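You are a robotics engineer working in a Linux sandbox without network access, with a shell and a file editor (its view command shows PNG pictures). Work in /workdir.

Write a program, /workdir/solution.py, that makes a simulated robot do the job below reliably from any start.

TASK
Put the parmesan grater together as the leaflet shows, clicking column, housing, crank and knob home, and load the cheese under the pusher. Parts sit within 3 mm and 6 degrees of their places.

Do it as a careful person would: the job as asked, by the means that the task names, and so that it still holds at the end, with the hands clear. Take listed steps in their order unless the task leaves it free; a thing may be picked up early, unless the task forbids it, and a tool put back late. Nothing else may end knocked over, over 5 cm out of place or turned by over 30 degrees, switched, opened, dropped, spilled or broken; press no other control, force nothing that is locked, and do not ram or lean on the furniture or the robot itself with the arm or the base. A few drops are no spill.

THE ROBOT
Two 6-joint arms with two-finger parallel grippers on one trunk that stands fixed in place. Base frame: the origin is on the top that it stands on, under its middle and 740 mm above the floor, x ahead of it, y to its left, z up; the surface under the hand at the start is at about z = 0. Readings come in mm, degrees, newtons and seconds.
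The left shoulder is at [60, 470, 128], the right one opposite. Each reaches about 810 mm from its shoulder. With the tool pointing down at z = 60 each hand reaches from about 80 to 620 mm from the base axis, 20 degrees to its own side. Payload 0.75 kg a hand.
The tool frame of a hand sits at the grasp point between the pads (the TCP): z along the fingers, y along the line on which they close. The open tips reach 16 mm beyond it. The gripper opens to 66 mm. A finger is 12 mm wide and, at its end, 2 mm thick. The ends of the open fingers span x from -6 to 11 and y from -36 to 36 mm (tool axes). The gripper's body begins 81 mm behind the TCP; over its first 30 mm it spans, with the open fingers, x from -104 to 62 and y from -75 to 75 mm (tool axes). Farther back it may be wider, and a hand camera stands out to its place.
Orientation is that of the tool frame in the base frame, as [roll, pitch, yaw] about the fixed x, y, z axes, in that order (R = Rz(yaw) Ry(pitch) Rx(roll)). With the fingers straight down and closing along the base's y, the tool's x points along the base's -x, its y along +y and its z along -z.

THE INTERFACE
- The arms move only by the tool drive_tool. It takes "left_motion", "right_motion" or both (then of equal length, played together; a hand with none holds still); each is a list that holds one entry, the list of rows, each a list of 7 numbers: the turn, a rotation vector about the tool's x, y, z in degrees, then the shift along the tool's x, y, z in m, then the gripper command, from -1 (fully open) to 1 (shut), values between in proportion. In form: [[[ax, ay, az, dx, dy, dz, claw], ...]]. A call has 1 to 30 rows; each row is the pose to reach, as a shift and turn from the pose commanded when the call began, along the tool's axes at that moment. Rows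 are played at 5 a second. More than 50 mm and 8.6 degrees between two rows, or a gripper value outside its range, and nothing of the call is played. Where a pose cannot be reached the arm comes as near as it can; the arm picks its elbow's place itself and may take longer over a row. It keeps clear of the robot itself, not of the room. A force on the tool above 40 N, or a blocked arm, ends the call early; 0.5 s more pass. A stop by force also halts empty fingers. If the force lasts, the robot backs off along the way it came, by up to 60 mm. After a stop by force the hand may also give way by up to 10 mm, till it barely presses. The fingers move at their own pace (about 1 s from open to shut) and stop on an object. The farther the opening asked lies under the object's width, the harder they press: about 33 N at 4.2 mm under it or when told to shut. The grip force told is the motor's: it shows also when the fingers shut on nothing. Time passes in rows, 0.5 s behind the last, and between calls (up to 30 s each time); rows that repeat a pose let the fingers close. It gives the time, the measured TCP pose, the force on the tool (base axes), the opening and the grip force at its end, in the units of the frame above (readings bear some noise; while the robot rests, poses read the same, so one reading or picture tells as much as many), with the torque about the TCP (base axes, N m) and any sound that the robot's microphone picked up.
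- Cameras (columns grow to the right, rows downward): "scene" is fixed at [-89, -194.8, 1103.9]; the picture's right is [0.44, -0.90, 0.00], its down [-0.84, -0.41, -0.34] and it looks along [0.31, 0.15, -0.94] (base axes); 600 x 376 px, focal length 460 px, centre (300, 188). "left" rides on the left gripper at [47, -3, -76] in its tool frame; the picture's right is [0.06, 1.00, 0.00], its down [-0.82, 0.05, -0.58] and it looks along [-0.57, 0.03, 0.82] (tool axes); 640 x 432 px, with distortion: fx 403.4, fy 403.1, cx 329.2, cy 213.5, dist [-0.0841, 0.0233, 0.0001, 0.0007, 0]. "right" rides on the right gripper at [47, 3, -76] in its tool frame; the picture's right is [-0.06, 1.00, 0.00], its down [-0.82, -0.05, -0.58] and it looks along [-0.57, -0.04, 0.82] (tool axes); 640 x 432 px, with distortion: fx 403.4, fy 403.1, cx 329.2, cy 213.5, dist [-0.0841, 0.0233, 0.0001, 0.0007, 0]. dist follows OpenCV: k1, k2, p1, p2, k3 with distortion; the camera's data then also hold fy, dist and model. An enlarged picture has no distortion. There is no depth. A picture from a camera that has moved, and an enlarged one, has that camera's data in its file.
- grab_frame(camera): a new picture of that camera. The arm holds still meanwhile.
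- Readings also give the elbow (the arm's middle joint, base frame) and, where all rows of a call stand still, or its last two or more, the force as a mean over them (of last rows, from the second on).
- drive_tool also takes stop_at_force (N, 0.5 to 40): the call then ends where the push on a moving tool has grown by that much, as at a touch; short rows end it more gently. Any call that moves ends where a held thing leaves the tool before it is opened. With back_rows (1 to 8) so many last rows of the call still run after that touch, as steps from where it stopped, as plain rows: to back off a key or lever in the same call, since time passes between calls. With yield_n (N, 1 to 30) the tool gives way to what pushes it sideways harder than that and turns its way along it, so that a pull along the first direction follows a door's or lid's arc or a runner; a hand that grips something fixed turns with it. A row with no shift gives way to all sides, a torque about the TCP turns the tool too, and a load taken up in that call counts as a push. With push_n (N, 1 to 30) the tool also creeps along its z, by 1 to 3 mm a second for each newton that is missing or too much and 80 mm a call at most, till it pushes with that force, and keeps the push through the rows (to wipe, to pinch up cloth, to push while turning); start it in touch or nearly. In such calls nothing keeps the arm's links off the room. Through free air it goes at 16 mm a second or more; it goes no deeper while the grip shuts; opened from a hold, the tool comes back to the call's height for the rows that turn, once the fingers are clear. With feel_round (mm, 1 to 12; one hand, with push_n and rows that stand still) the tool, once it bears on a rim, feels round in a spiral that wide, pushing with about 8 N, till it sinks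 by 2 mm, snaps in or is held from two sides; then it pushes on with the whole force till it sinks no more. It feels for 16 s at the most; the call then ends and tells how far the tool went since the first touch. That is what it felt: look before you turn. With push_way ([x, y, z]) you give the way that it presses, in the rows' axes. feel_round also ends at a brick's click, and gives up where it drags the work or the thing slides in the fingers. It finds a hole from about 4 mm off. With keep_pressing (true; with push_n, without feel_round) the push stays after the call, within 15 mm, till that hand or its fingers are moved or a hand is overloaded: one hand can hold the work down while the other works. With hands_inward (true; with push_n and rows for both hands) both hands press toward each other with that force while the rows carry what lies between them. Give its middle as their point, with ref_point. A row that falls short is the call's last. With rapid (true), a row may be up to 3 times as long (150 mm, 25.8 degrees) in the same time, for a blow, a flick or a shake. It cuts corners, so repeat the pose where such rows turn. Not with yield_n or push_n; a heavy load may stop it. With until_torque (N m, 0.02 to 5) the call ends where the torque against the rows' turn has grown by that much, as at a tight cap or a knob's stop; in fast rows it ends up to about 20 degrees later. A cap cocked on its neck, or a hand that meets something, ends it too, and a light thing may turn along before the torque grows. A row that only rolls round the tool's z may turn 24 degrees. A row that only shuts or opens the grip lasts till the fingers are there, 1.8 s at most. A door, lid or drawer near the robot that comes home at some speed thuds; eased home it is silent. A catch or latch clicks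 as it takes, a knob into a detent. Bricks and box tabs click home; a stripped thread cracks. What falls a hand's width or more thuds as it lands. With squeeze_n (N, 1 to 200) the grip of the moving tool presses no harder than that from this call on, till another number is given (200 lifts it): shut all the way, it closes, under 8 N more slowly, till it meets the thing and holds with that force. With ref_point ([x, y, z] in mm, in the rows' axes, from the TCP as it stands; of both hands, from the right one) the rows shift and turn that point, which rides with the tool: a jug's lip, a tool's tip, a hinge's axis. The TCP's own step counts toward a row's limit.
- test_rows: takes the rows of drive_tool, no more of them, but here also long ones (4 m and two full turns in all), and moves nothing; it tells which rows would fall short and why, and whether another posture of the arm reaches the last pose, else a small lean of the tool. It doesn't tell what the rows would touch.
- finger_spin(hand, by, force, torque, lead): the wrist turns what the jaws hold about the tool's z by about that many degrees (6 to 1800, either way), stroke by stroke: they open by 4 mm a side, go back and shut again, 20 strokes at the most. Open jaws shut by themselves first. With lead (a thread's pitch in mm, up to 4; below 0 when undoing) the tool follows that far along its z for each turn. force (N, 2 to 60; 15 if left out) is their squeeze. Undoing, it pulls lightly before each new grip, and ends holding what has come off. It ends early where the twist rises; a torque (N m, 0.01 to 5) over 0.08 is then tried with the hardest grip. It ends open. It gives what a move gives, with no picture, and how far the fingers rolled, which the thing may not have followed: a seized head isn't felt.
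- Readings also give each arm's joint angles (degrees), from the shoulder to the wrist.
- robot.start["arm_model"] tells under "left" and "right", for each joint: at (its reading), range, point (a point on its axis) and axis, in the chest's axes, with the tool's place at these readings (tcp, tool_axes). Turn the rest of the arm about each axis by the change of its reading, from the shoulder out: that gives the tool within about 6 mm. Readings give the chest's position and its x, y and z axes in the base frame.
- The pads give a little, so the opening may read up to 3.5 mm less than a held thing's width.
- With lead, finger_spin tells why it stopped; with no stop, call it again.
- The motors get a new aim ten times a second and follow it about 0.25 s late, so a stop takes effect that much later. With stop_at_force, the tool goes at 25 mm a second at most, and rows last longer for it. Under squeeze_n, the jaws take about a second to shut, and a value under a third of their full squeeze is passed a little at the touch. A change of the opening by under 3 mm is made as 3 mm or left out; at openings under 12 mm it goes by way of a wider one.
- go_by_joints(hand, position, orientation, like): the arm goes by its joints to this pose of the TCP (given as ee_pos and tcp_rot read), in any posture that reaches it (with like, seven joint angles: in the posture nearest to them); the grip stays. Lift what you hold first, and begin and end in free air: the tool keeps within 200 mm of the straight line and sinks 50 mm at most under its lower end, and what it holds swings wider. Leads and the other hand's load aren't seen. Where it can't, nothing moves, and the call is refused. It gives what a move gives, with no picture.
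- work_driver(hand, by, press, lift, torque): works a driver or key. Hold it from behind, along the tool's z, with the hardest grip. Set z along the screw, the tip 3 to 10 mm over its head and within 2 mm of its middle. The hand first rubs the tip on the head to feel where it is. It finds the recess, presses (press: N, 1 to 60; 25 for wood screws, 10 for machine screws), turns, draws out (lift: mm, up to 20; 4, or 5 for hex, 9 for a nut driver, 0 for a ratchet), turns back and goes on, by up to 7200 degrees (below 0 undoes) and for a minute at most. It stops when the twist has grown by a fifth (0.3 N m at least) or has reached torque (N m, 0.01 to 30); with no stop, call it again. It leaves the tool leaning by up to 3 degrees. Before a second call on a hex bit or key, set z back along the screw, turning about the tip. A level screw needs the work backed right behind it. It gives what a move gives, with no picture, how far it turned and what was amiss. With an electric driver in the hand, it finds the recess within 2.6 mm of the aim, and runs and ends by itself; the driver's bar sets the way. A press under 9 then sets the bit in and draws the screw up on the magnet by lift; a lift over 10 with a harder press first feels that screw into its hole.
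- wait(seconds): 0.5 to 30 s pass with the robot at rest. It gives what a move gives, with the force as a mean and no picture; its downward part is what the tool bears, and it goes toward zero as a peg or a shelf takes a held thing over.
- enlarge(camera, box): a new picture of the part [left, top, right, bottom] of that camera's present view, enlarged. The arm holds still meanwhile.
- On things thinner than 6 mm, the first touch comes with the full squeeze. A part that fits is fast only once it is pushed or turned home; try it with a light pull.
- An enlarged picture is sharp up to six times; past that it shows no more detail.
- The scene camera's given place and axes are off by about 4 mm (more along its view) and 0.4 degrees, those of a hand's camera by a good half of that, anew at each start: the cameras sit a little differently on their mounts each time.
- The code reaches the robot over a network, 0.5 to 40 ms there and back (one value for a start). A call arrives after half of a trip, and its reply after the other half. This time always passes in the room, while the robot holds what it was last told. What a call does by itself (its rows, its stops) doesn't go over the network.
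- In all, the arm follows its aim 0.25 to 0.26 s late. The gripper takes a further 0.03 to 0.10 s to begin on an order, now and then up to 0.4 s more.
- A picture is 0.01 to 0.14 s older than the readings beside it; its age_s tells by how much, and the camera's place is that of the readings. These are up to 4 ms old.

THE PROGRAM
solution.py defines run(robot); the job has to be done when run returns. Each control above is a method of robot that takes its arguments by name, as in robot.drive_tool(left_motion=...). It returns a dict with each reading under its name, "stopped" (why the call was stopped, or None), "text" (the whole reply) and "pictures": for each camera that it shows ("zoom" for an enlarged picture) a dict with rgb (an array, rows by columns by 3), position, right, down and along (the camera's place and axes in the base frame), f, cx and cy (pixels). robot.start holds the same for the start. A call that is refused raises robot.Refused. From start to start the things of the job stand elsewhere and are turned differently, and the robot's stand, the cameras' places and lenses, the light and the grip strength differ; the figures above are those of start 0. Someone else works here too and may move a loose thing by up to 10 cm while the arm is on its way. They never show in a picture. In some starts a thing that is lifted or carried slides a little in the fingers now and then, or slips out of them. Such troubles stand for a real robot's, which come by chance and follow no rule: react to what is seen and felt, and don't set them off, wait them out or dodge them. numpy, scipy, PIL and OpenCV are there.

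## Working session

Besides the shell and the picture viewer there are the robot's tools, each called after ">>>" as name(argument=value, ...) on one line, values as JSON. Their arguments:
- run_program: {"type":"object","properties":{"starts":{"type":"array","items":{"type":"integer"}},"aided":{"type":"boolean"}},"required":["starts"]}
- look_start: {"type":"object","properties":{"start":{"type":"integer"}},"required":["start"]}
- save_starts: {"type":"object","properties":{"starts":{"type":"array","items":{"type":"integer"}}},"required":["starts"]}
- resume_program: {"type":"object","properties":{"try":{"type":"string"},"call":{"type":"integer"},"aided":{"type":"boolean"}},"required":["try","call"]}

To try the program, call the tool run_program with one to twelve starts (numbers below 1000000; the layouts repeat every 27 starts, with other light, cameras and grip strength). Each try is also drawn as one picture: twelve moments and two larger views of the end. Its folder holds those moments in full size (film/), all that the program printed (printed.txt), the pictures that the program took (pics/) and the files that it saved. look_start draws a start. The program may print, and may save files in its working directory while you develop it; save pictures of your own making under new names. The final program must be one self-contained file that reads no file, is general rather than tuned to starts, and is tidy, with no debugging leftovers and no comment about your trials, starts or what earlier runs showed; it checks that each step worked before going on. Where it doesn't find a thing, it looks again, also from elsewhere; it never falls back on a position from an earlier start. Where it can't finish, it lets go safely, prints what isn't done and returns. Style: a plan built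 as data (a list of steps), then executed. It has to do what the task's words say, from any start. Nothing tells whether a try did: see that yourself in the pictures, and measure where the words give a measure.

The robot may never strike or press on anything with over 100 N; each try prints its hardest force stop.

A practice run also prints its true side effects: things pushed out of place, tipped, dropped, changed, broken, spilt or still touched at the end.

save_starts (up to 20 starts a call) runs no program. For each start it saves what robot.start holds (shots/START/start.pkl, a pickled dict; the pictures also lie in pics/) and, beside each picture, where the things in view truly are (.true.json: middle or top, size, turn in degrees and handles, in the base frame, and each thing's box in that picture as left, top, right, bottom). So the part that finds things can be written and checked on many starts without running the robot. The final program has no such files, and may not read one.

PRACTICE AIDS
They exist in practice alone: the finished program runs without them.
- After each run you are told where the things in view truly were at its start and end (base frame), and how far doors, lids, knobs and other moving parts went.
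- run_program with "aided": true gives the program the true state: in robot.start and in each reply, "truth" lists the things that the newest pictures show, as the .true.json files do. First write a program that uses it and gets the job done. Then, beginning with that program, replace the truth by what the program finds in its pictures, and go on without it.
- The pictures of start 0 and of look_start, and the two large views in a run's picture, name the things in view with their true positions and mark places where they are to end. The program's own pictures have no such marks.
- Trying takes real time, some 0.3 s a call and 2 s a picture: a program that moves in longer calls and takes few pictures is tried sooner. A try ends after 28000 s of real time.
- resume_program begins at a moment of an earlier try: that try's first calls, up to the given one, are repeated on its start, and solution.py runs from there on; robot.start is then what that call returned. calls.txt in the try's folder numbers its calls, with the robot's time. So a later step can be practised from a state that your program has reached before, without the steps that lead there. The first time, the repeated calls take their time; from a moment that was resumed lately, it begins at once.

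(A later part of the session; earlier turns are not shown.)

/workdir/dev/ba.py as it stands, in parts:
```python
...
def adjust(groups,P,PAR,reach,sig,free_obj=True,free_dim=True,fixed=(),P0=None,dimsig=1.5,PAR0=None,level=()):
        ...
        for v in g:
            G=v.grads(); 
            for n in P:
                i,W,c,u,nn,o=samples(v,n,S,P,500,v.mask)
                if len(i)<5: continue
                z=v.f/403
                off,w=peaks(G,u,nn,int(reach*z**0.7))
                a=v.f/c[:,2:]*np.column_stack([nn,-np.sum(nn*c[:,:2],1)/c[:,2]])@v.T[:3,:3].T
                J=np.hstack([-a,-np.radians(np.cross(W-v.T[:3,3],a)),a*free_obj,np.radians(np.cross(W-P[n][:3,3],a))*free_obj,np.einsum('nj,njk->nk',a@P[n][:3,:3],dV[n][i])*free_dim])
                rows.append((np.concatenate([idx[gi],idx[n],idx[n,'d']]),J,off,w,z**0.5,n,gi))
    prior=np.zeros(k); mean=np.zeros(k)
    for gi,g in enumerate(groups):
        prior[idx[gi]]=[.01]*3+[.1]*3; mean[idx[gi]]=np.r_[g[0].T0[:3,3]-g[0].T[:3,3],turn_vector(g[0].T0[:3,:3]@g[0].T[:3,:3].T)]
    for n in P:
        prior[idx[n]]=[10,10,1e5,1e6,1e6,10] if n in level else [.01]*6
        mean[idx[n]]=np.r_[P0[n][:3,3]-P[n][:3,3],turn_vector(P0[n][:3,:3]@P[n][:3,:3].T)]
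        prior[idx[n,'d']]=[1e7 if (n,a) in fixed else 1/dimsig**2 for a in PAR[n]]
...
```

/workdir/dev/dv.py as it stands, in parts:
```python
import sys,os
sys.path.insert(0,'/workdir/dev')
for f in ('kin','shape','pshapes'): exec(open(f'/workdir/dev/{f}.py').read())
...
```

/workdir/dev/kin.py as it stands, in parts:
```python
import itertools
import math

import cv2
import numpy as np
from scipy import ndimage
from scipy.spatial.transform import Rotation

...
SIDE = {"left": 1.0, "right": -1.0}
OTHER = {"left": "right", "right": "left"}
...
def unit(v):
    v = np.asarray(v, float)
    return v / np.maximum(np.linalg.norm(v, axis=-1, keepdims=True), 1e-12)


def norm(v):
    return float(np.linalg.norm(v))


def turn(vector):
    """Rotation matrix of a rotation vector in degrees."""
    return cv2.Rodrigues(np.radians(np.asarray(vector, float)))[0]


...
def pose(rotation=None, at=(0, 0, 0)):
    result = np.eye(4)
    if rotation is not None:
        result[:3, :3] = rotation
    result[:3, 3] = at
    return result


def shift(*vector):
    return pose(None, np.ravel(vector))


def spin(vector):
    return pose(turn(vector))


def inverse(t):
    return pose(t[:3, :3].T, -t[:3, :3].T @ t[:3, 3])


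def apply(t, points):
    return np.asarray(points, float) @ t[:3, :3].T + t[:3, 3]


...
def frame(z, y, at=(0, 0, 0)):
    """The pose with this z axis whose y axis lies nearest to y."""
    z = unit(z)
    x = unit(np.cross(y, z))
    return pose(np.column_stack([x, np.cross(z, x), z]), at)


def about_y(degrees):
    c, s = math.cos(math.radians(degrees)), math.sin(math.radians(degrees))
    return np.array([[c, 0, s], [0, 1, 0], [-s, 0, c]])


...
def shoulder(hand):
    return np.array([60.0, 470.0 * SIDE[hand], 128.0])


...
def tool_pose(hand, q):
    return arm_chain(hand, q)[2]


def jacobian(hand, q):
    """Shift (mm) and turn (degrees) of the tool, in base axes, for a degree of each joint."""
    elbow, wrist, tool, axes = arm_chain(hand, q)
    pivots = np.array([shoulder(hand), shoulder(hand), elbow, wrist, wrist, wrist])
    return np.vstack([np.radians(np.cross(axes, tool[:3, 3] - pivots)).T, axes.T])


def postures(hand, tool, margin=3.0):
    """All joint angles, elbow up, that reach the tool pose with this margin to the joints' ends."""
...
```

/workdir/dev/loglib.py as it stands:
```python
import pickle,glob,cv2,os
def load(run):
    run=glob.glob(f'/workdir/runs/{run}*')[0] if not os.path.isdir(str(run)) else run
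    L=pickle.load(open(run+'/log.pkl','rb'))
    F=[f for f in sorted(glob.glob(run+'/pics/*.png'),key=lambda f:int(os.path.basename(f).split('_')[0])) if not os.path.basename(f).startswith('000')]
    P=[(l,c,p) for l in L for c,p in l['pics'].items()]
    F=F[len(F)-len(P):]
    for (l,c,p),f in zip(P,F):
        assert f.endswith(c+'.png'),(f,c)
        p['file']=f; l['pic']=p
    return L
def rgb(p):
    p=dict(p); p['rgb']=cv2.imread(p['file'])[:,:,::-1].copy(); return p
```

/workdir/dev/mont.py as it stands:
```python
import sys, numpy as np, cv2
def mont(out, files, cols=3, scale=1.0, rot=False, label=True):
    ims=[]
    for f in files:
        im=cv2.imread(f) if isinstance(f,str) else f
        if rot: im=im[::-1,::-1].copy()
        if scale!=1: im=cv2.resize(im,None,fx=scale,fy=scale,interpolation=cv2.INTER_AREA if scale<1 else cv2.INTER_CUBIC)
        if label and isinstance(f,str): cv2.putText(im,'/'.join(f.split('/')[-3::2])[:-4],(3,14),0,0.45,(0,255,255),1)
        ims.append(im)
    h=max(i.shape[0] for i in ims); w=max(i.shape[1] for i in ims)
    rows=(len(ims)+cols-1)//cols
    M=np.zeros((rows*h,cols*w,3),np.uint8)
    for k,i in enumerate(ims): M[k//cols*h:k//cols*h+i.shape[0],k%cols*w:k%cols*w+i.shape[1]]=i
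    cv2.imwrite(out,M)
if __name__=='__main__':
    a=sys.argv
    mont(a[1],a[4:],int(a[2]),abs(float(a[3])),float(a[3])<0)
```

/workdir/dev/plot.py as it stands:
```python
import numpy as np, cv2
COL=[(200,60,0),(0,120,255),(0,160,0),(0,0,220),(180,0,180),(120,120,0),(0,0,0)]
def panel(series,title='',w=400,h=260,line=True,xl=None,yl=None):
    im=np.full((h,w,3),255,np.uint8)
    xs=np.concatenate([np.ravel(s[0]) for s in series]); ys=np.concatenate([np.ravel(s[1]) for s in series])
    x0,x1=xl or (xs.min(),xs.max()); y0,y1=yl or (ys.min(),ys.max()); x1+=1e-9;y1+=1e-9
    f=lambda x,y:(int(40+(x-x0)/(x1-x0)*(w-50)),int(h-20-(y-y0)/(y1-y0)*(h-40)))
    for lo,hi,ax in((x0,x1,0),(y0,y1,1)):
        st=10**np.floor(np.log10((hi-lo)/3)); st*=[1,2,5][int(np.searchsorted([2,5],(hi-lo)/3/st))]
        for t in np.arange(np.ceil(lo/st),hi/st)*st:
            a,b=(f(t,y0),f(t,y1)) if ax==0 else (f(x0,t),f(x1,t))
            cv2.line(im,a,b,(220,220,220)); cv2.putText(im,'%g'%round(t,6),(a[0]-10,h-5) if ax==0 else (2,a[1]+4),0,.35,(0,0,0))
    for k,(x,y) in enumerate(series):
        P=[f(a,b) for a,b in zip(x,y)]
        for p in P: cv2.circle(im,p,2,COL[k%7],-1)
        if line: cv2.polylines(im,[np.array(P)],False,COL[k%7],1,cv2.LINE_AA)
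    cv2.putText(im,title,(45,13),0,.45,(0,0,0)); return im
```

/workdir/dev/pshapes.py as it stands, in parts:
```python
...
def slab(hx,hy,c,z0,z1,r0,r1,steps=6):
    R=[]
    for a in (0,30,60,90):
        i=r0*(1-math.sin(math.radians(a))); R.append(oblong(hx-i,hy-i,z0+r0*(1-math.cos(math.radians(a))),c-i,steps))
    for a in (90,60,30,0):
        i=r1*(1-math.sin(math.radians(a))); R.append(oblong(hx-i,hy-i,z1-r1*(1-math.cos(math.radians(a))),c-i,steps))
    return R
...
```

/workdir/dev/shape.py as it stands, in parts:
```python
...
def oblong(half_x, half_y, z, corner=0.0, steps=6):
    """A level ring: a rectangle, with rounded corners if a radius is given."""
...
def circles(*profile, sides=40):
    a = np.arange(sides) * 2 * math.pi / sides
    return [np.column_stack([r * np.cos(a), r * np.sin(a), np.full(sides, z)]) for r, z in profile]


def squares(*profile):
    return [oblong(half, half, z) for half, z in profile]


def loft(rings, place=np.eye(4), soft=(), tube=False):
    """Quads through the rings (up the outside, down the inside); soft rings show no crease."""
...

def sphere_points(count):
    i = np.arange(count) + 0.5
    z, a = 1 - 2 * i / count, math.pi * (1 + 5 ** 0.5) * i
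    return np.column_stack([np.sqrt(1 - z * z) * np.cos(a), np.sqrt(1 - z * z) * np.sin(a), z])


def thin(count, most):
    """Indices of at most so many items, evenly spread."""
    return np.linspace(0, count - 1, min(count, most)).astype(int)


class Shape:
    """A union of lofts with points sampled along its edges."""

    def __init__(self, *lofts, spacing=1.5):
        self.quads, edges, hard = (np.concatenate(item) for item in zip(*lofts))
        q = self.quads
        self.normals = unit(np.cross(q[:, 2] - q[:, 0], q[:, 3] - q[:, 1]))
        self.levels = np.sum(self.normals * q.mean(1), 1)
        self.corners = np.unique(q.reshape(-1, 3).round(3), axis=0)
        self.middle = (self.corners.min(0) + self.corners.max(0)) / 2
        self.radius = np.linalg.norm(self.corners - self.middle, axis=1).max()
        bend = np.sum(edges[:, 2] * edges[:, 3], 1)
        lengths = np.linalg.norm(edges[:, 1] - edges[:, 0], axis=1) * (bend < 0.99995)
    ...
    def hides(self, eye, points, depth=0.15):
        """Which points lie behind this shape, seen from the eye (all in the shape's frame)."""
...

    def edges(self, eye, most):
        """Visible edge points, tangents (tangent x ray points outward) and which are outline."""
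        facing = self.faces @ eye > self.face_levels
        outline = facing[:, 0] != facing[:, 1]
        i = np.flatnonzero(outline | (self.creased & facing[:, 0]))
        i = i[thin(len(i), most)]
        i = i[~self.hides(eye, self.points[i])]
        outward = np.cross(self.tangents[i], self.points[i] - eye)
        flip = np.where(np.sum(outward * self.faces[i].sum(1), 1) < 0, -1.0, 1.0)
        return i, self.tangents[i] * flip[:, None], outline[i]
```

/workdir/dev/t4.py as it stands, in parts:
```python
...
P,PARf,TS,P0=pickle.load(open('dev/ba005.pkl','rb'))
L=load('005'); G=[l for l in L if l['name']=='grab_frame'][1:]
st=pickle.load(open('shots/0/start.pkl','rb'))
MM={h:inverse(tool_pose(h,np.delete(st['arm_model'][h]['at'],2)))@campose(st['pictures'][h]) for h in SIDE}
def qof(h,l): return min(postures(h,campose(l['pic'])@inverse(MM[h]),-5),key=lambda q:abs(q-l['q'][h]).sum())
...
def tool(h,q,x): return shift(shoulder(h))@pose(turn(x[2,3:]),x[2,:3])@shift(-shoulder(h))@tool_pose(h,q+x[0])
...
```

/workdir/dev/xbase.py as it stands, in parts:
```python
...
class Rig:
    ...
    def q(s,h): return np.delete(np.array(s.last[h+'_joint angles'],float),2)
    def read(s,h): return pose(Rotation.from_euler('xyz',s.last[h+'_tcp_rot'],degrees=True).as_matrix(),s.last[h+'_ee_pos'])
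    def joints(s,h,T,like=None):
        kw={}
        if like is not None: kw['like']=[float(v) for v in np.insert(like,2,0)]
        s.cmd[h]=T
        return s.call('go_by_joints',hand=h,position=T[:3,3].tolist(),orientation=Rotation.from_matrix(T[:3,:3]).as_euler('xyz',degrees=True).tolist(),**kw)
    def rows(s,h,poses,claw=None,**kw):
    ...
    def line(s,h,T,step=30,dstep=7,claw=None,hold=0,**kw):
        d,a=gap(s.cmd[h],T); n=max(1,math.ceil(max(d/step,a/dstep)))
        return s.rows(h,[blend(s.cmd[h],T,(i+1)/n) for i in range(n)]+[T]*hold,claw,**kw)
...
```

View /workdir/pics/m.png

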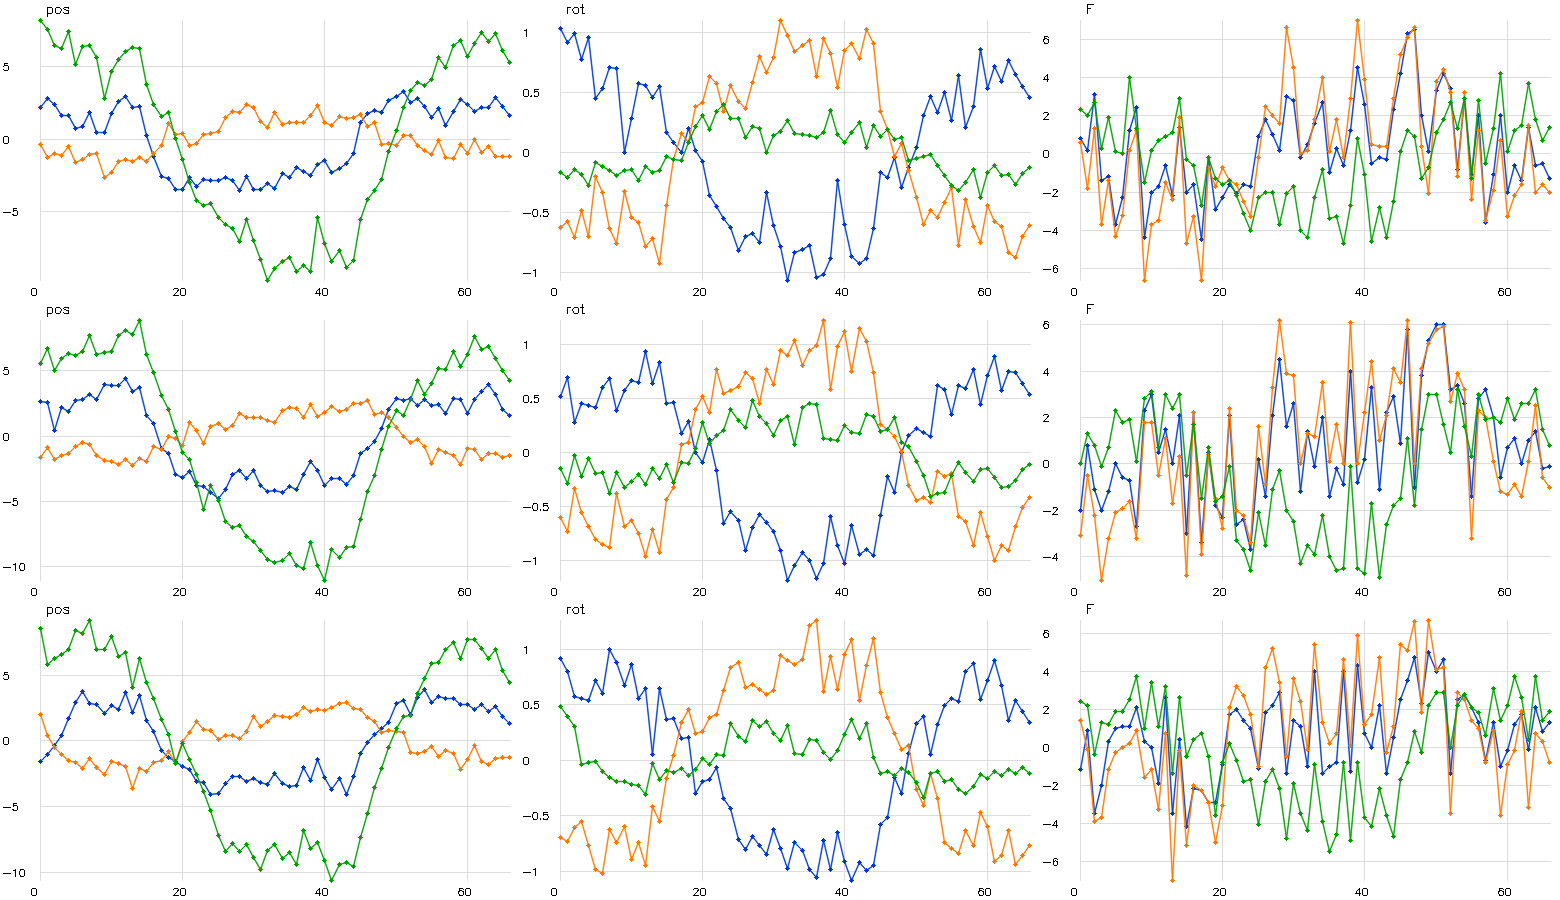

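```bash
cd /workdir && cat > dev/x4.py <<'EOF'
PARK=[5,-15,90,0,100,0]
def main(R):
    R.joints('left',tool_pose('left',PARK),PARK)
    h='right'
    T=frame([0,0.5,-0.866],X,[320,-20,260])
    q0=[q for q in postures(h,T) if q[4]>0][0]
    R.joints(h,T,q0)
    R.line(h,shift(0,0,-20)@T,step=10)
    for step,n in ((0.01,1),(0.05,1),(0.1,1),(0.2,1),(0.4,1),(0.8,1),(0.02,6),(0.1,6),(0.3,6)):
        for k in range(14):
            R.rows(h,[shift(0,0,-step*(i+1))@R.cmd[h] for i in range(n)],tag=f'{step}x{n}')
    for k in range(14):
        R.rows(h,[shift(0,0,-d)@R.cmd[h] for d in (1,1.5,1.75,1.87,1.93,1.96,1.98)],tag='ease')
EOF
cat dev/kin.py dev/xbase.py dev/x4.py > solution.py
cat > dev/t8.py <<'EOF'
from dv import *
from plot import panel
L=load(f'009'); h='right'
def ik(T,l): return min(postures(h,T,-5),key=lambda q:abs(q-l['q'][h]).sum())
A=[l for l in L if l['tag']]
E=np.array([l['tool'][h][:3,3]-l['cmd'][h][:3,3] for l in A]); E-=E.mean(0)
n=np.arange(len(A))/14
Q=np.array([ik(l['tool'][h],l)-ik(l['cmd'][h],l) for l in A]); Q-=Q.mean(0)
mont('pics/m.png',[panel([(n,E[:,j]+3*j) for j in range(3)],'pos',1200,300),panel([(n,Q[:,j]+j*.7) for j in range(6)],'q',1200,450)],1)
EOF
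```

```text
(no output)
```

>>> run_program(starts=[0], aided=true)

```text
start 0: the program ran to its end; ended at 168 s after 143 calls; force stops 0; side effects: none; picture: runs/009_start0/film.png
truly, at the start (base frame, mm): grater base middle [341.0, -35.0, 19.0], turned -86.0 degrees; cheese bowl middle [371.0, 247.0, 35.0], turned -81.0 degrees; grating drum middle [206.0, 243.0, 46.0], turned -64.0 degrees; grater hopper middle [455.0, -412.0, 24.0], turned 76.0 degrees; parmesan chunk middle [345.0, 341.0, 28.0], turned -147.0 degrees; cheese pusher middle [299.0, -361.0, 45.0], turned -85.0 degrees; grater column middle [228.0, -266.0, 53.0], turned -172.0 degrees; grater housing middle [349.0, -221.0, 71.0], turned 58.0 degrees; grater crank middle [225.0, -393.0, 26.0], turned 135.0 degrees; grater knob middle [344.0, -317.0, 29.0], turned 9.0 degrees; small parts board middle [296.0, 261.0, 13.0], turned -81.0 degrees; wide parts board middle [336.0, -295.0, 12.0], turned -86.0 degrees; leaflet middle [606.0, -32.0, 133.0], turned -90.0 degrees; roasting pan middle [550.0, 375.0, 12.0], turned -90.0 degrees
truly, at the end (base frame, mm): grater base middle [341.0, -35.0, 19.0], turned -86.0 degrees; cheese bowl middle [371.0, 247.0, 35.0], turned -81.0 degrees; grating drum middle [206.0, 243.0, 46.0], turned -64.0 degrees; grater hopper middle [455.0, -412.0, 24.0], turned 76.0 degrees; parmesan chunk middle [345.0, 341.0, 28.0], turned -147.0 degrees; grater column middle [228.0, -266.0, 53.0], turned -172.0 degrees; grater housing middle [349.0, -221.0, 71.0], turned 58.0 degrees; grater crank middle [225.0, -393.0, 26.0], turned 135.0 degrees; leaflet middle [606.0, -32.0, 133.0], turned -90.0 degrees; orange t-shirt middle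 [282.0, 536.0, 32.0], its own corners (two of the hem, then the upper outer ends) [[361.0, 540.0, 1.0], [289.0, 532.0, 1.0], [233.0, 634.0, 1.0], [337.0, 459.0, 1.0]], the middle of its top edge [198.0, 559.0, 5.0], 20% lying open; wide parts board middle [336.0, -295.0, 12.0], turned -86.0 degrees; small parts board middle [296.0, 261.0, 13.0], turned -81.0 degrees; roasting pan middle [550.0, 375.0, 12.0], turned -90.0 degrees
```

```bash
cd /workdir && rm -f pics/m.png; python dev/t8.py
```

```text
(no output)
```

View /workdir/pics/m.png

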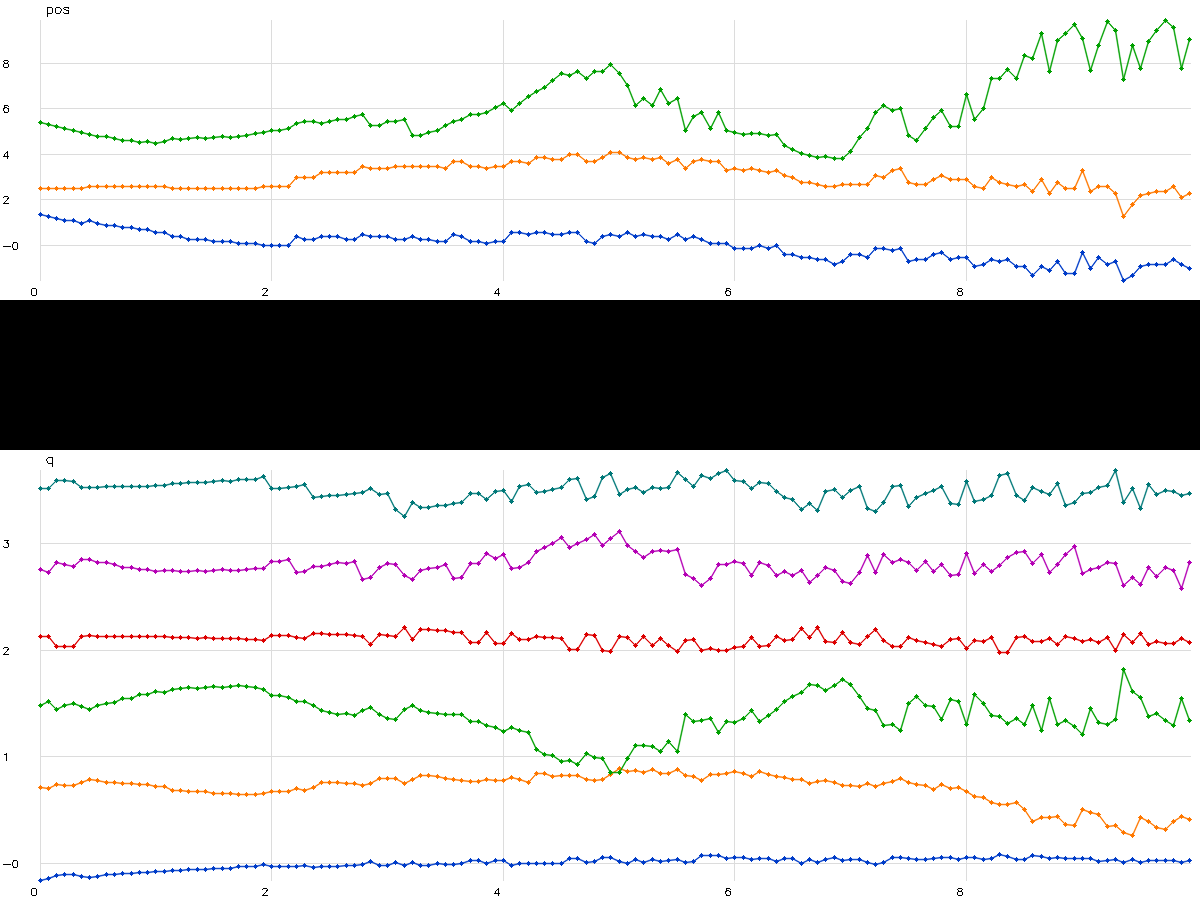

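```bash
cd /workdir && cat > dev/t9.py <<'EOF'
from dv import *
import glob
for run in sorted(glob.glob('runs/007*'))[:7]:
    out=[]
    for f in sorted(glob.glob(run+'/pics/*t.png'),key=lambda f:f[-8:]+f):
        im=cv2.GaussianBlur(cv2.imread(f)[:,:,::-1].astype(np.float32),(0,0),1.5)[::4,::4].reshape(-1,3)
        im=im[im[:,1]>50]; b=np.log(im[:,2]/im[:,0]); t=np.percentile(b,95); m=np.median(im[b>t-0.1],0)
        out.append('%s%3d %+.2f %+.2f'%(f[-8],m[1],np.log(m[0]/m[1]),np.log(m[2]/m[1])))
    print(run[-2:],'|'.join(out))
L=load('005'); print({k:v for k,v in L[3]['pic'].items()} if 'pic' in L[3] else [l['pic'] for l in L if 'pic' in l][4:6])
import json
for s in (0,1,2,3,14): print([t for t in json.load(open(f'shots/{s}/pics/000_scene.true.json'))['things'] if t['name']=='leaflet'])
P,PARf,TS,P0=pickle.load(open('dev/ba005.pkl','rb'))
for n in PARf: print(n,{a:round(b,1) for a,b in PARf[n].items()})
EOF
python dev/t9.py; cat dev/t6.py | head -30
```

```text
t1 i118 -0.08 +0.05|i136 -0.08 +0.04|i155 -0.08 +0.04|i156 -0.08 +0.04|i156 -0.07 +0.04|i115 -0.08 +0.03|i141 -0.08 +0.04|i126 -0.08 +0.03|l116 -0.11 +0.04|l143 -0.10 +0.04|l154 -0.10 +0.04|l150 -0.10 +0.04|l159 -0.10 +0.04
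13 i125 -0.10 +0.00|i158 -0.09 +0.00|i144 -0.09 +0.00|i151 -0.09 +0.00|i154 -0.09 +0.00|i123 -0.09 -0.01|i126 -0.10 +0.00|i125 -0.10 -0.00|l141 -0.09 +0.03|l162 -0.08 +0.02|l169 -0.08 +0.03|l175 -0.08 +0.03|l192 -0.07 +0.03
14 i119 -0.08 +0.04|i172 -0.08 +0.04|i142 -0.09 +0.05|i145 -0.08 +0.05|i158 -0.08 +0.04|i143 -0.08 +0.04|i122 -0.08 +0.04|i137 -0.08 +0.04|l121 -0.13 +0.07|l115 -0.12 +0.06|l137 -0.13 +0.05|l136 -0.13 +0.06|l148 -0.12 +0.05
15 i117 -0.15 +0.09|i139 -0.15 +0.09|i140 -0.15 +0.09|i127 -0.15 +0.09|i125 -0.15 +0.09|i117 -0.15 +0.09|i114 -0.15 +0.10|i124 -0.15 +0.09|l130 -0.16 +0.09|l140 -0.15 +0.08|l145 -0.15 +0.07|l136 -0.16 +0.08|l143 -0.15 +0.07
16 i123 -0.16 +0.10|i146 -0.15 +0.10|i124 -0.15 +0.10|i158 -0.14 +0.10|i138 -0.14 +0.10|i121 -0.15 +0.10|i140 -0.16 +0.10|i119 -0.15 +0.10|l115 -0.15 +0.09|l121 -0.14 +0.08|l126 -0.14 +0.08|l121 -0.15 +0.09|l115 -0.14 +0.08
18 i125 -0.09 +0.01|i155 -0.09 +0.01|i169 -0.09 +0.02|i167 -0.09 +0.02|i168 -0.09 +0.01|i149 -0.10 +0.00|i150 -0.09 +0.01|i156 -0.09 +0.01|l121 -0.11 +0.03|l137 -0.10 +0.03|l152 -0.10 +0.03|l151 -0.11 +0.04|l144 -0.11 +0.03
19 i141 -0.11 +0.03|i148 -0.09 +0.04|i154 -0.10 +0.04|i141 -0.10 +0.04|i155 -0.09 +0.04|i124 -0.11 +0.04|i120 -0.11 +0.04|i120 -0.11 +0.03|l131 -0.06 +0.01|l146 -0.05 +0.01|l172 -0.05 +0.01|l153 -0.05 +0.01|l162 -0.04 +0.01
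{'position': array([ 297.8, -111.4,  325.9]), 'right': array([0.01, 0.99, 0.13]), 'down': array([ 0.56, -0.11,  0.82]), 'along': array([ 0.83,  0.07, -0.56]), 'f': 403.4, 'cx': 329.2, 'cy': 213.5, 'fy': 403.1, 'dist': array([-0.08,  0.02,  0.  ,  0.  ,  0.  ]), 'model': 'radial', 'age_s': 0.082, 'file': '/workdir/runs/005_start0/pics/004_right.png'}
[{'name': 'leaflet', 'centre': [606.0, -32.0, 133.0], 'size': [420.0, 193.0, 265.0], 'yaw': -90.0, 'tilt': 0, 'foot_top_z': [0.0, 265.0], 'box': [278, 0, 470, 134]}]
[{'name': 'leaflet', 'centre': [588.0, -69.0, 133.0], 'size': [420.0, 193.0, 265.0], 'yaw': -91.0, 'tilt': 0, 'foot_top_z': [0.0, 265.0], 'box': [172, 81, 288, 201]}]
[{'name': 'leaflet', 'centre': [600.0, -51.0, 133.0], 'size': [420.0, 193.0, 265.0], 'yaw': -94.0, 'tilt': 0, 'foot_top_z': [0.0, 265.0], 'box': [141, 39, 294, 204]}]
[{'name': 'leaflet', 'centre': [609.0, 35.0, 133.0], 'size': [420.0, 193.0, 265.0], 'yaw': -88.0, 'tilt': 0, 'foot_top_z': [0.0, 265.0], 'box': [137, 75, 252, 204]}]
[]
base {'hx': 115.0, 'hy': 59.6, 'c': 31.5, 'z0': -1.5, 'z1': 17.4, 'r1': 2.4, 'r0': 5.8, 'rx': -44.2, 'ro': 36.4, 'ri': 34.0, 'rz': 23.0, 'sx': 42.4, 'sox': 21.0, 'soy': 25.0, 'six': 17.0, 'siy': 21.2, 'sz': 38.3}
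column {'hx': 15.0, 'hy': 19.0, 'z1': 65.9, 'tx': 11.0, 'ty': 14.0, 'z2': 80.0, 'ux': 9.1, 'uy': 12.1, 'z3': 82.1}
housing {'fx': 16.1, 'fy': 18.9, 'az': 48.0, 'r': 29.1, 'ri': 29.0, 'x0': -34.2, 'x1': 34.0, 'rh': 8.4, 'co': 20.6, 'ci': 17.5, 'top': 118.0}
drum {'rc': 26.0, 'ri': 24.1, 'zc': 22.0, 'r': 24.1, 'z1': 82.6, 'r2': 22.4, 'z2': 85.0, 'rs': 7.3, 'z3': 104.3, 'r3': 5.8, 'z4': 105.0}
hopper {'so': 24.5, 'si': 22.8, 'sz': 16.2, 'no': 21.3, 'ni': 17.6, 'to': 29.9, 'ti': 26.5, 'top': 32.2}
pusher {'h': 16.4, 'z1': 53.2, 'c': 21.0, 'top': 65.7, 'cr': 4.0, 'r': 3.2}
cheese {'h': 15.2, 'top': 30.3, 'cr': 1.5, 'r': 1.0}
crank {'r': 13.0, 'z': 18.0, 'r2': 11.8, 'z2': 19.9, 'L': 62.0, 'rb': 9.0, 'zb': 8.9, 'aw': 7.5, 'az': 8.3, 'rp': 5.0, 'zp': 24.4, 'rq': 3.5, 'zq': 27.0}
knob {'r0': 11.5, 'z1': 18.0, 'r1': 11.1, 'z2': 23.6, 'r2': 12.2, 'z3': 29.8, 'r3': 11.5, 'r4': 8.0, 'top': 33.1}
bowl {'r0': 31.0, 'z1': 8.5, 'r1': 32.7, 'z2': 25.8, 'r2': 44.1, 'z3': 46.1, 'r3': 48.2, 'r4': 46.0, 'top': 48.7, 'r5': 45.9, 'r6': 27.1, 'z6': 4.7}
wide {'hx': 109.9, 'hy': 135.0, 'c': 14.2, 'top': 12.0, 'r': 1.6}
small {'hx': 99.8, 'hy': 135.0, 'c': 13.6, 'top': 12.0, 'r': 1.1}
from dv import *
import pickle
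CAL,MM=pickle.load(open('dev/cal0.pkl','rb'))
FINGER=[(16,-3,8,0,2),(-30,-20,20,4,22),(-38,-24,25,5,26),(-46,-27,27,5,28),(-73,-22,22,5,28)]
rng=np.random.default_rng(0)
for h,reg,N in (('right',[(70,620,-440,-20)],6),('left',[(120,500,110,530)],4)):
    mask=np.zeros((432,640),np.uint8); px=lambda c:403.4*c[:,:2]/c[:,2:]+[329,213]
    for s in (1,-1):
        for a,b in zip(FINGER,FINGER[1:]):
            cv2.fillConvexPoly(mask,cv2.convexHull(px(apply(inverse(MM[h]),[[xx,s*(33+y),z] for z,x0,x1,y0,y1 in (a,b) for xx in(x0,x1) for y in (y0,y1)])).astype(np.int32)),1)
    mask[[0,-1]]=1; mask[:,[0,-1]]=1; mask=cv2.dilate(mask,np.ones((31,31)))
    grid=lambda x0,x1,y0,y1:np.array([[x,y,30] for x in range(x0,x1+1,25) for y in range(y0,y1+1,25) if math.hypot(x-60,abs(y)-470)>120])
    A=grid(*reg[0]); B=grid(210,410,-150,230); G=np.vstack([A,B])
    C=[]
    while len(C)<5000:
        q=rng.uniform([10,-40,30,-50,25,-165],[80,35,120,50,120,165]); e,w,T,_=arm_chain(h,q)
        pts=apply(T,[[0,36,16],[0,-36,16],[-117,0,-100],[0,75,-73],[0,-75,-73]])
        if pts[:,2].min()<215 or pts[:,0].max()>480 or (pts[:,1]*SIDE[h]).min()<-40 or np.hypot(pts[:,0],pts[:,1]).min()<170: continue
        K=T@MM[h]; c=apply(inverse(K),G); u=px(c).astype(int); d=np.linalg.norm(c,axis=1); ray=unit(K[:3,3]-G)
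        ok=(c[:,2]>0)&(u>=0).all(1)&(u<[640,432]).all(1)&(d<480)&(ray[:,2]>0.68); ok[ok]&=mask[u[ok,1],u[ok,0]]==0
        if ok.sum()>60: C.append((q,ok,ray))
    def score(I):
        ok=np.array([C[i][1] for i in I]); ray=np.array([C[i][2] for i in I]); n=ok.sum(0); Q=np.array([C[i][0] for i in I])
        m=(ray*ok[...,None]).sum(0)/np.maximum(n,1)[:,None]; par=np.sqrt(np.maximum(0,1-(m**2).sum(1)))*(n>1)
        v=(n>0)*1.0+np.minimum(par/.25,1)+0.4*(n>2); a=len(A)
        path=np.abs(np.diff(np.vstack([[50,15,60,0,100,50],Q]),axis=0)).max(1).sum()
        return v[:a].mean()+.3*v[a:].mean()+.6*ok[0,a:].mean()+.15*np.minimum(Q.std(0)/[12,12,15,25,20,90],1).mean()*3-path/3000,(n[:a]>0).mean(),(n[:a]>1).mean(),ok[0,a:].mean(),path
    best=None
    for rep in range(4):
        I=list(rng.integers(0,len(C),N)); s=score(I)
```

```bash
cd /workdir && mkdir -p src && cp dev/kin.py src/a_kin.py && grep -v '# DEV' dev/shape.py > src/b_shape.py && python - <<'EOF'
s=open('src/a_kin.py').read()
s=s.replace('''import itertools
import math

import cv2
import numpy as np
from scipy import ndimage
''','''import copy
import itertools
import math
from collections import namedtuple
from functools import cached_property, lru_cache

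import cv2
import numpy as np
''')
s=s.replace('''def about_y(degrees):''','''def adjoint(t):
    """Maps a small shift and turn given in the frame t to the frame that t is given in."""
    result = np.kron(np.eye(2), t[:3, :3])
    result[:3, 3:] = np.radians(np.cross(t[:3, 3], t[:3, :3].T)).T
    return result


def about_y(degrees):''')
open('src/a_kin.py','w').write(s)
s=open('src/b_shape.py').read()
s=s.replace('''def sphere_points(count):''','''def slab(half_x, half_y, corner, low, high, edge, steps=6):
    """A plate with rounded corners and edges."""
    arc = [(edge * (1 - math.sin(a)), edge * (1 - math.cos(a))) for a in np.radians([0, 30, 60, 90])]
    profile = [(inset, low + rise) for inset, rise in arc]
    profile += [(inset, high - rise) for inset, rise in arc[::-1]]
    return loft([oblong(half_x - inset, half_y - inset, z, corner - inset, steps)
                 for inset, z in profile], soft=range(8))


def block(x0, x1, y0, y1, z0, z1):
    return loft([oblong((x1 - x0) / 2, (y1 - y0) / 2, z) for z in (z0, z1)],
                shift((x0 + x1) / 2, (y0 + y1) / 2, 0))


def sphere_points(count):''')
s=s.replace('''class Shape:
    """A union of lofts with points sampled along its edges."""
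''','''class Shape:
    """A union of lofts with points sampled along its edges."""

    DIRECTIONS = sphere_points(300).astype(np.float32)
''')
s=s[:s.index('    def edges(self, eye, most):')]+'''    def edges(self, eye, most):
        """Visible edge points, their normals across the line of sight, and which are outline."""
        facing = self.faces @ eye > self.face_levels
        outline = facing[:, 0] != facing[:, 1]
        i = np.flatnonzero(outline | (self.creased & facing[:, 0]))
        i = i[thin(len(i), most)]
        i = i[~self.hides(eye, self.points[i])]
        across = unit(np.cross(self.tangents[i], self.points[i] - eye))
        flip = np.where(np.sum(across * self.faces[i].sum(1), 1) < 0, -1.0, 1.0)
        return self.points[i], across * flip[:, None], outline[i]

    @lru_cache(maxsize=None)
    def skin(self, spacing):
        """Points all over the surface, about so far apart."""
        points = [self.points]
        for a, b, c, d in self.quads:
            u = np.linspace(0, 1, 2 + int(max(norm(b - a), norm(c - d)) / spacing))[:, None, None]
            v = np.linspace(0, 1, 2 + int(norm(d - a) / spacing))[:, None]
            points.append(((a + u * (b - a)) * (1 - v) + (d + u * (c - d)) * v).reshape(-1, 3))
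        points = np.vstack(points)
        return points[np.unique(np.round(points / spacing), axis=0, return_index=True)[1]]

    @cached_property
    def spots(self):
        """Random points on the faces, and the faces' normals."""
        q, random = self.quads, np.random.default_rng(0)
        areas = np.linalg.norm(np.cross(q[:, 2] - q[:, 0], q[:, 3] - q[:, 1]), axis=1)
        i = random.choice(len(q), 400, p=areas / areas.sum())
        return np.einsum("nk,nkj->nj", random.dirichlet([0.7] * 4, 400), q[i]), self.normals[i]

    def face_points(self, eye):
        points, normals = self.spots
        points = points[np.sum(unit(eye - points) * normals, 1) > 0.15]
        return points[~self.hides(eye, points)]

    @cached_property
    def templates(self):
        """For each direction of view: edge points, their normals, points on it and beside it."""
        result = []
        for direction in self.DIRECTIONS:
            eye = self.middle + (250 + self.radius) * direction
            points, across, outline = self.edges(eye, 130)
            beside = (points + 4 * across)[outline]
            beside = beside[~self.hides(eye, 3 * beside - 2 * eye)]
            result.append([group[np.linspace(0, len(group) - 1, 44).astype(int)].T for group in
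                           (points, across, np.vstack([self.face_points(eye), points[:1]]), beside)])
        return np.array(result, np.float32)
'''
open('src/b_shape.py','w').write(s)
EOF
cat > src/c_parts.py <<'EOF'


# ----------------------------------------------------------------------------------------------
# The things. Each part goes into its place along its own -z, its origin first.
# ----------------------------------------------------------------------------------------------
AXIS_HEIGHT, CRANK_ARM = 48.0, 62.0
RING_X, SOCKET_X, PLATE_TOP = -44.2, 42.4, 18.0
BARREL = shift(0, 0, AXIS_HEIGHT) @ spin(90 * Y)
SHAPES = {
    "base": Shape(
        slab(115, 60, 31, 1, PLATE_TOP, 3, steps=4),
        loft(circles((36.5, 18), (36.5, 23), (34, 23), (34, 18)), shift(RING_X, 0, 0), tube=True),
        loft([oblong(21, 25, 18), oblong(21, 25, 38.2), oblong(17, 21, 38.2), oblong(17, 21, 18)],
             shift(SOCKET_X, 0, 0), tube=True)),
    "bowl": Shape(loft(circles((31, 0), (32.5, 8), (44, 26), (48, 46), (47.5, 47), (45.5, 47),
                               (41.3, 27), (27, 4.7), sides=48), soft=(1, 2, 3, 4, 6))),
    "column": Shape(loft([oblong(15, 19, 0), oblong(15, 19, 66), oblong(11, 14, 66),
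                          oblong(11, 14, 80), oblong(9, 12, 82)])),
    "housing": Shape(
        loft([oblong(12.5, 15.5, 17), oblong(12.5, 15.5, 0), oblong(16, 19, 0), oblong(16, 19, 27)],
             soft=(3,)),
        loft(circles((29, -34), (29, 34), (8.5, 34), (8.5, 30), (26, 30), (26, -34)), BARREL,
             soft=(4,), tube=True),
        loft(squares((20.5, 67), (20.5, 118), (17.5, 118), (17.5, 67)), soft=(0, 3), tube=True)),
    "drum": Shape(loft(circles((5.6, 0), (7.1, 1.5), (7.1, 20), (22.4, 20), (24, 22), (24, 82),
                               (26, 82), (26, 104), (21, 104), (21, 44)), soft=(9,))),
    "crank": Shape(
        loft(circles((8, 15), (8, 0), (13, 0), (13, 18), (11.8, 20), sides=32)),
        loft(circles((9, 0), (9, 8.8), (5, 8.8), (5, 25), (3.5, 27), sides=24),
             shift(CRANK_ARM, 0, 0)),
        block(9, 58, -7.5, 7.5, 0, 8.3), spacing=1.0),
    "knob": Shape(loft(circles((6.5, 18), (6.5, 0), (11.5, 0), (11.3, 18), (12.2, 23.6), (11.5, 30),
                               (8, 33), sides=32), soft=(3, 4, 5)), spacing=1.0),
    "hopper": Shape(loft(squares((24.5, 0), (24.5, 16), (21.3, 16), (30, 32), (26.5, 32),
                                 (17.6, 16), (17.6, 14), (22, 14), (22, 0)), tube=True)),
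    "cheese": Shape(loft(squares((15.25, 0.25), (15.25, 30.75))), spacing=1.0),
    "pusher": Shape(loft(squares((16.4, 0), (16.4, 54))), slab(21, 21, 4, 53.5, 66, 3, steps=4)),
    "wide board": Shape(slab(110, 135, 14, 0, 12, 1.5), spacing=3.0),
    "small board": Shape(slab(100, 135, 14, 0, 12, 1.5), spacing=3.0),
    "leaflet": Shape(loft([oblong(210, 161, -1), oblong(210, 161, 1)],
                          shift(0, -3, 132.5) @ spin(55 * X)), spacing=3.0),
}
COLOURS = {"base": "red", "bowl": "pale", "column": "red", "housing": "pale", "drum": "steel",
           "crank": "black", "knob": "red", "hopper": "red", "cheese": "yellow", "pusher": "pale",
           "wide board": "wood", "small board": "wood", "leaflet": "pale"}
LANDMARKS = ("base", "wide board", "small board", "leaflet")

# A finger, section by section in the tool frame: z, x from, x to, and y from, y to beyond the pad.
FINGER = np.array([(-73, -22, 22, 5, 28), (-46, -27, 27, 5, 28), (-30, -20, 20, 4, 22),
                   (16, -3, 8, 0, 2)], float)
# The gripper's rail, motor, bracket, camera and wrist: x from, x to, y from, y to, z from, z to.
GRIPPER_BODY = np.array([(-19, 21, -75, 75, -97, -73), (-39, 10, -22, 22, -131, -97),
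                         (-117, -39, -24, 24, -137, -95), (21, 64, -16, 16, -110, -68),
                         (-40, 40, -40, 40, -200, -131)], float)


@lru_cache(maxsize=None)
def gripper_shape(opening):
    """The gripper, a little oversize, to tell what it hides."""
    fingers = [loft([oblong((x1 - x0) / 2 + 1, (y1 - y0) / 2 + 1, z + np.sign(z))
                     + [(x0 + x1) / 2, side * (opening + y0 + y1) / 2, 0]
                     for z, x0, x1, y0, y1 in FINGER]) for side in (1, -1)]
    return Shape(*fingers, *(block(*box) for box in GRIPPER_BODY), spacing=10.0)
EOF
cat > src/d_view.py <<'EOF'


# ----------------------------------------------------------------------------------------------
# Pictures: their edges and colours, and how well poses of a shape match them
# ----------------------------------------------------------------------------------------------
# An arm at one moment: its joint readings, its opening and the key of its joints' play.
Stance = namedtuple("Stance", "q opening play")
TABLE_TINT = np.array([-0.12, 0.0, 0.06])


def camera_pose(picture):
    axes = np.column_stack([picture["right"], picture["down"], picture["along"]])
    return pose(Rotation.from_matrix(axes).as_matrix(), picture["position"])


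def white_balance(picture):
    """Gains that give the table, the bluest thing in the picture, its known tint."""
    pixels = np.log(cv2.blur(np.float32(picture["rgb"]), (5, 5))[::4, ::4].reshape(-1, 3) + 1)
    pixels = pixels[pixels[:, 1] > math.log(50)]
    blue = pixels[:, 2] - pixels[:, 0]
    table = np.median((pixels - pixels[:, 1:2])[blue > np.percentile(blue, 95) - 0.1], axis=0)
    return np.exp(TABLE_TINT - table).astype(np.float32)


def ramp(value, none, full):
    return np.clip((value - none) / (full - none), 0, 1)


class View:
    """One picture of a hand's camera, freed of distortion."""

    def __init__(self, picture, hand, stances, gains, mount):
        self.hand, self.stances, self.f = hand, stances, picture["f"]
        self.centre = np.array([picture["cx"], picture["cy"]]) - 0.5
        self.image = np.float32(picture["rgb"]) * gains
        if picture.get("dist") is not None:
            lens, ideal = (np.array([[self.f, 0, self.centre[0]], [0, fy, self.centre[1]], [0, 0, 1]])
                           for fy in (picture["fy"], self.f))
            self.image = cv2.undistort(self.image, lens, np.array(picture["dist"]), None, ideal)
        self.free = np.zeros(self.image.shape[:2], np.uint8)
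        self.free[4:-4, 4:-4] = 1
        for quad in gripper_shape(round(stances[hand].opening)).quads:
            if quad[:, 2].max() > -60:
                corners = np.int32(self.pixels(apply(inverse(mount), quad)))
                cv2.fillConvexPoly(self.free, cv2.convexHull(corners), 0)
        self.maps = {}

    def pixels(self, points):
        return self.f * points[..., :2] / np.maximum(points[..., 2:], 5.0) + self.centre

    def cells(self, x, y, z):
        """Flat indices of the pixels of points in the camera's frame, kept within the picture."""
        rows, columns = self.free.shape
        scale = np.float32(self.f) / np.maximum(z, np.float32(0.01))
        u = np.clip(x * scale + np.float32(self.centre[0] + 0.5), 0, columns - 1).astype(np.int32)
        v = np.clip(y * scale + np.float32(self.centre[1] + 0.5), 0, rows - 1).astype(np.int32)
        return v * columns + u

    @cached_property
    def gradients(self):
        smooth = cv2.GaussianBlur(self.image, (0, 0), 0.9)
        gx, gy = cv2.Sobel(smooth, -1, 1, 0) / 8, cv2.Sobel(smooth, -1, 0, 1) / 8
        return gx, gy, max(0.4, float(np.median(np.linalg.norm(gx[::3, ::3], axis=2))))

    @cached_property
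    def edge_distances(self):
        """For eight directions, the distance to the nearest edge in quarter pixels."""
        gx, gy, grain = self.gradients
        edge = cv2.Canny(np.int16(gx * 64), np.int16(gy * 64), 64 * (0.7 + 1.3 * grain),
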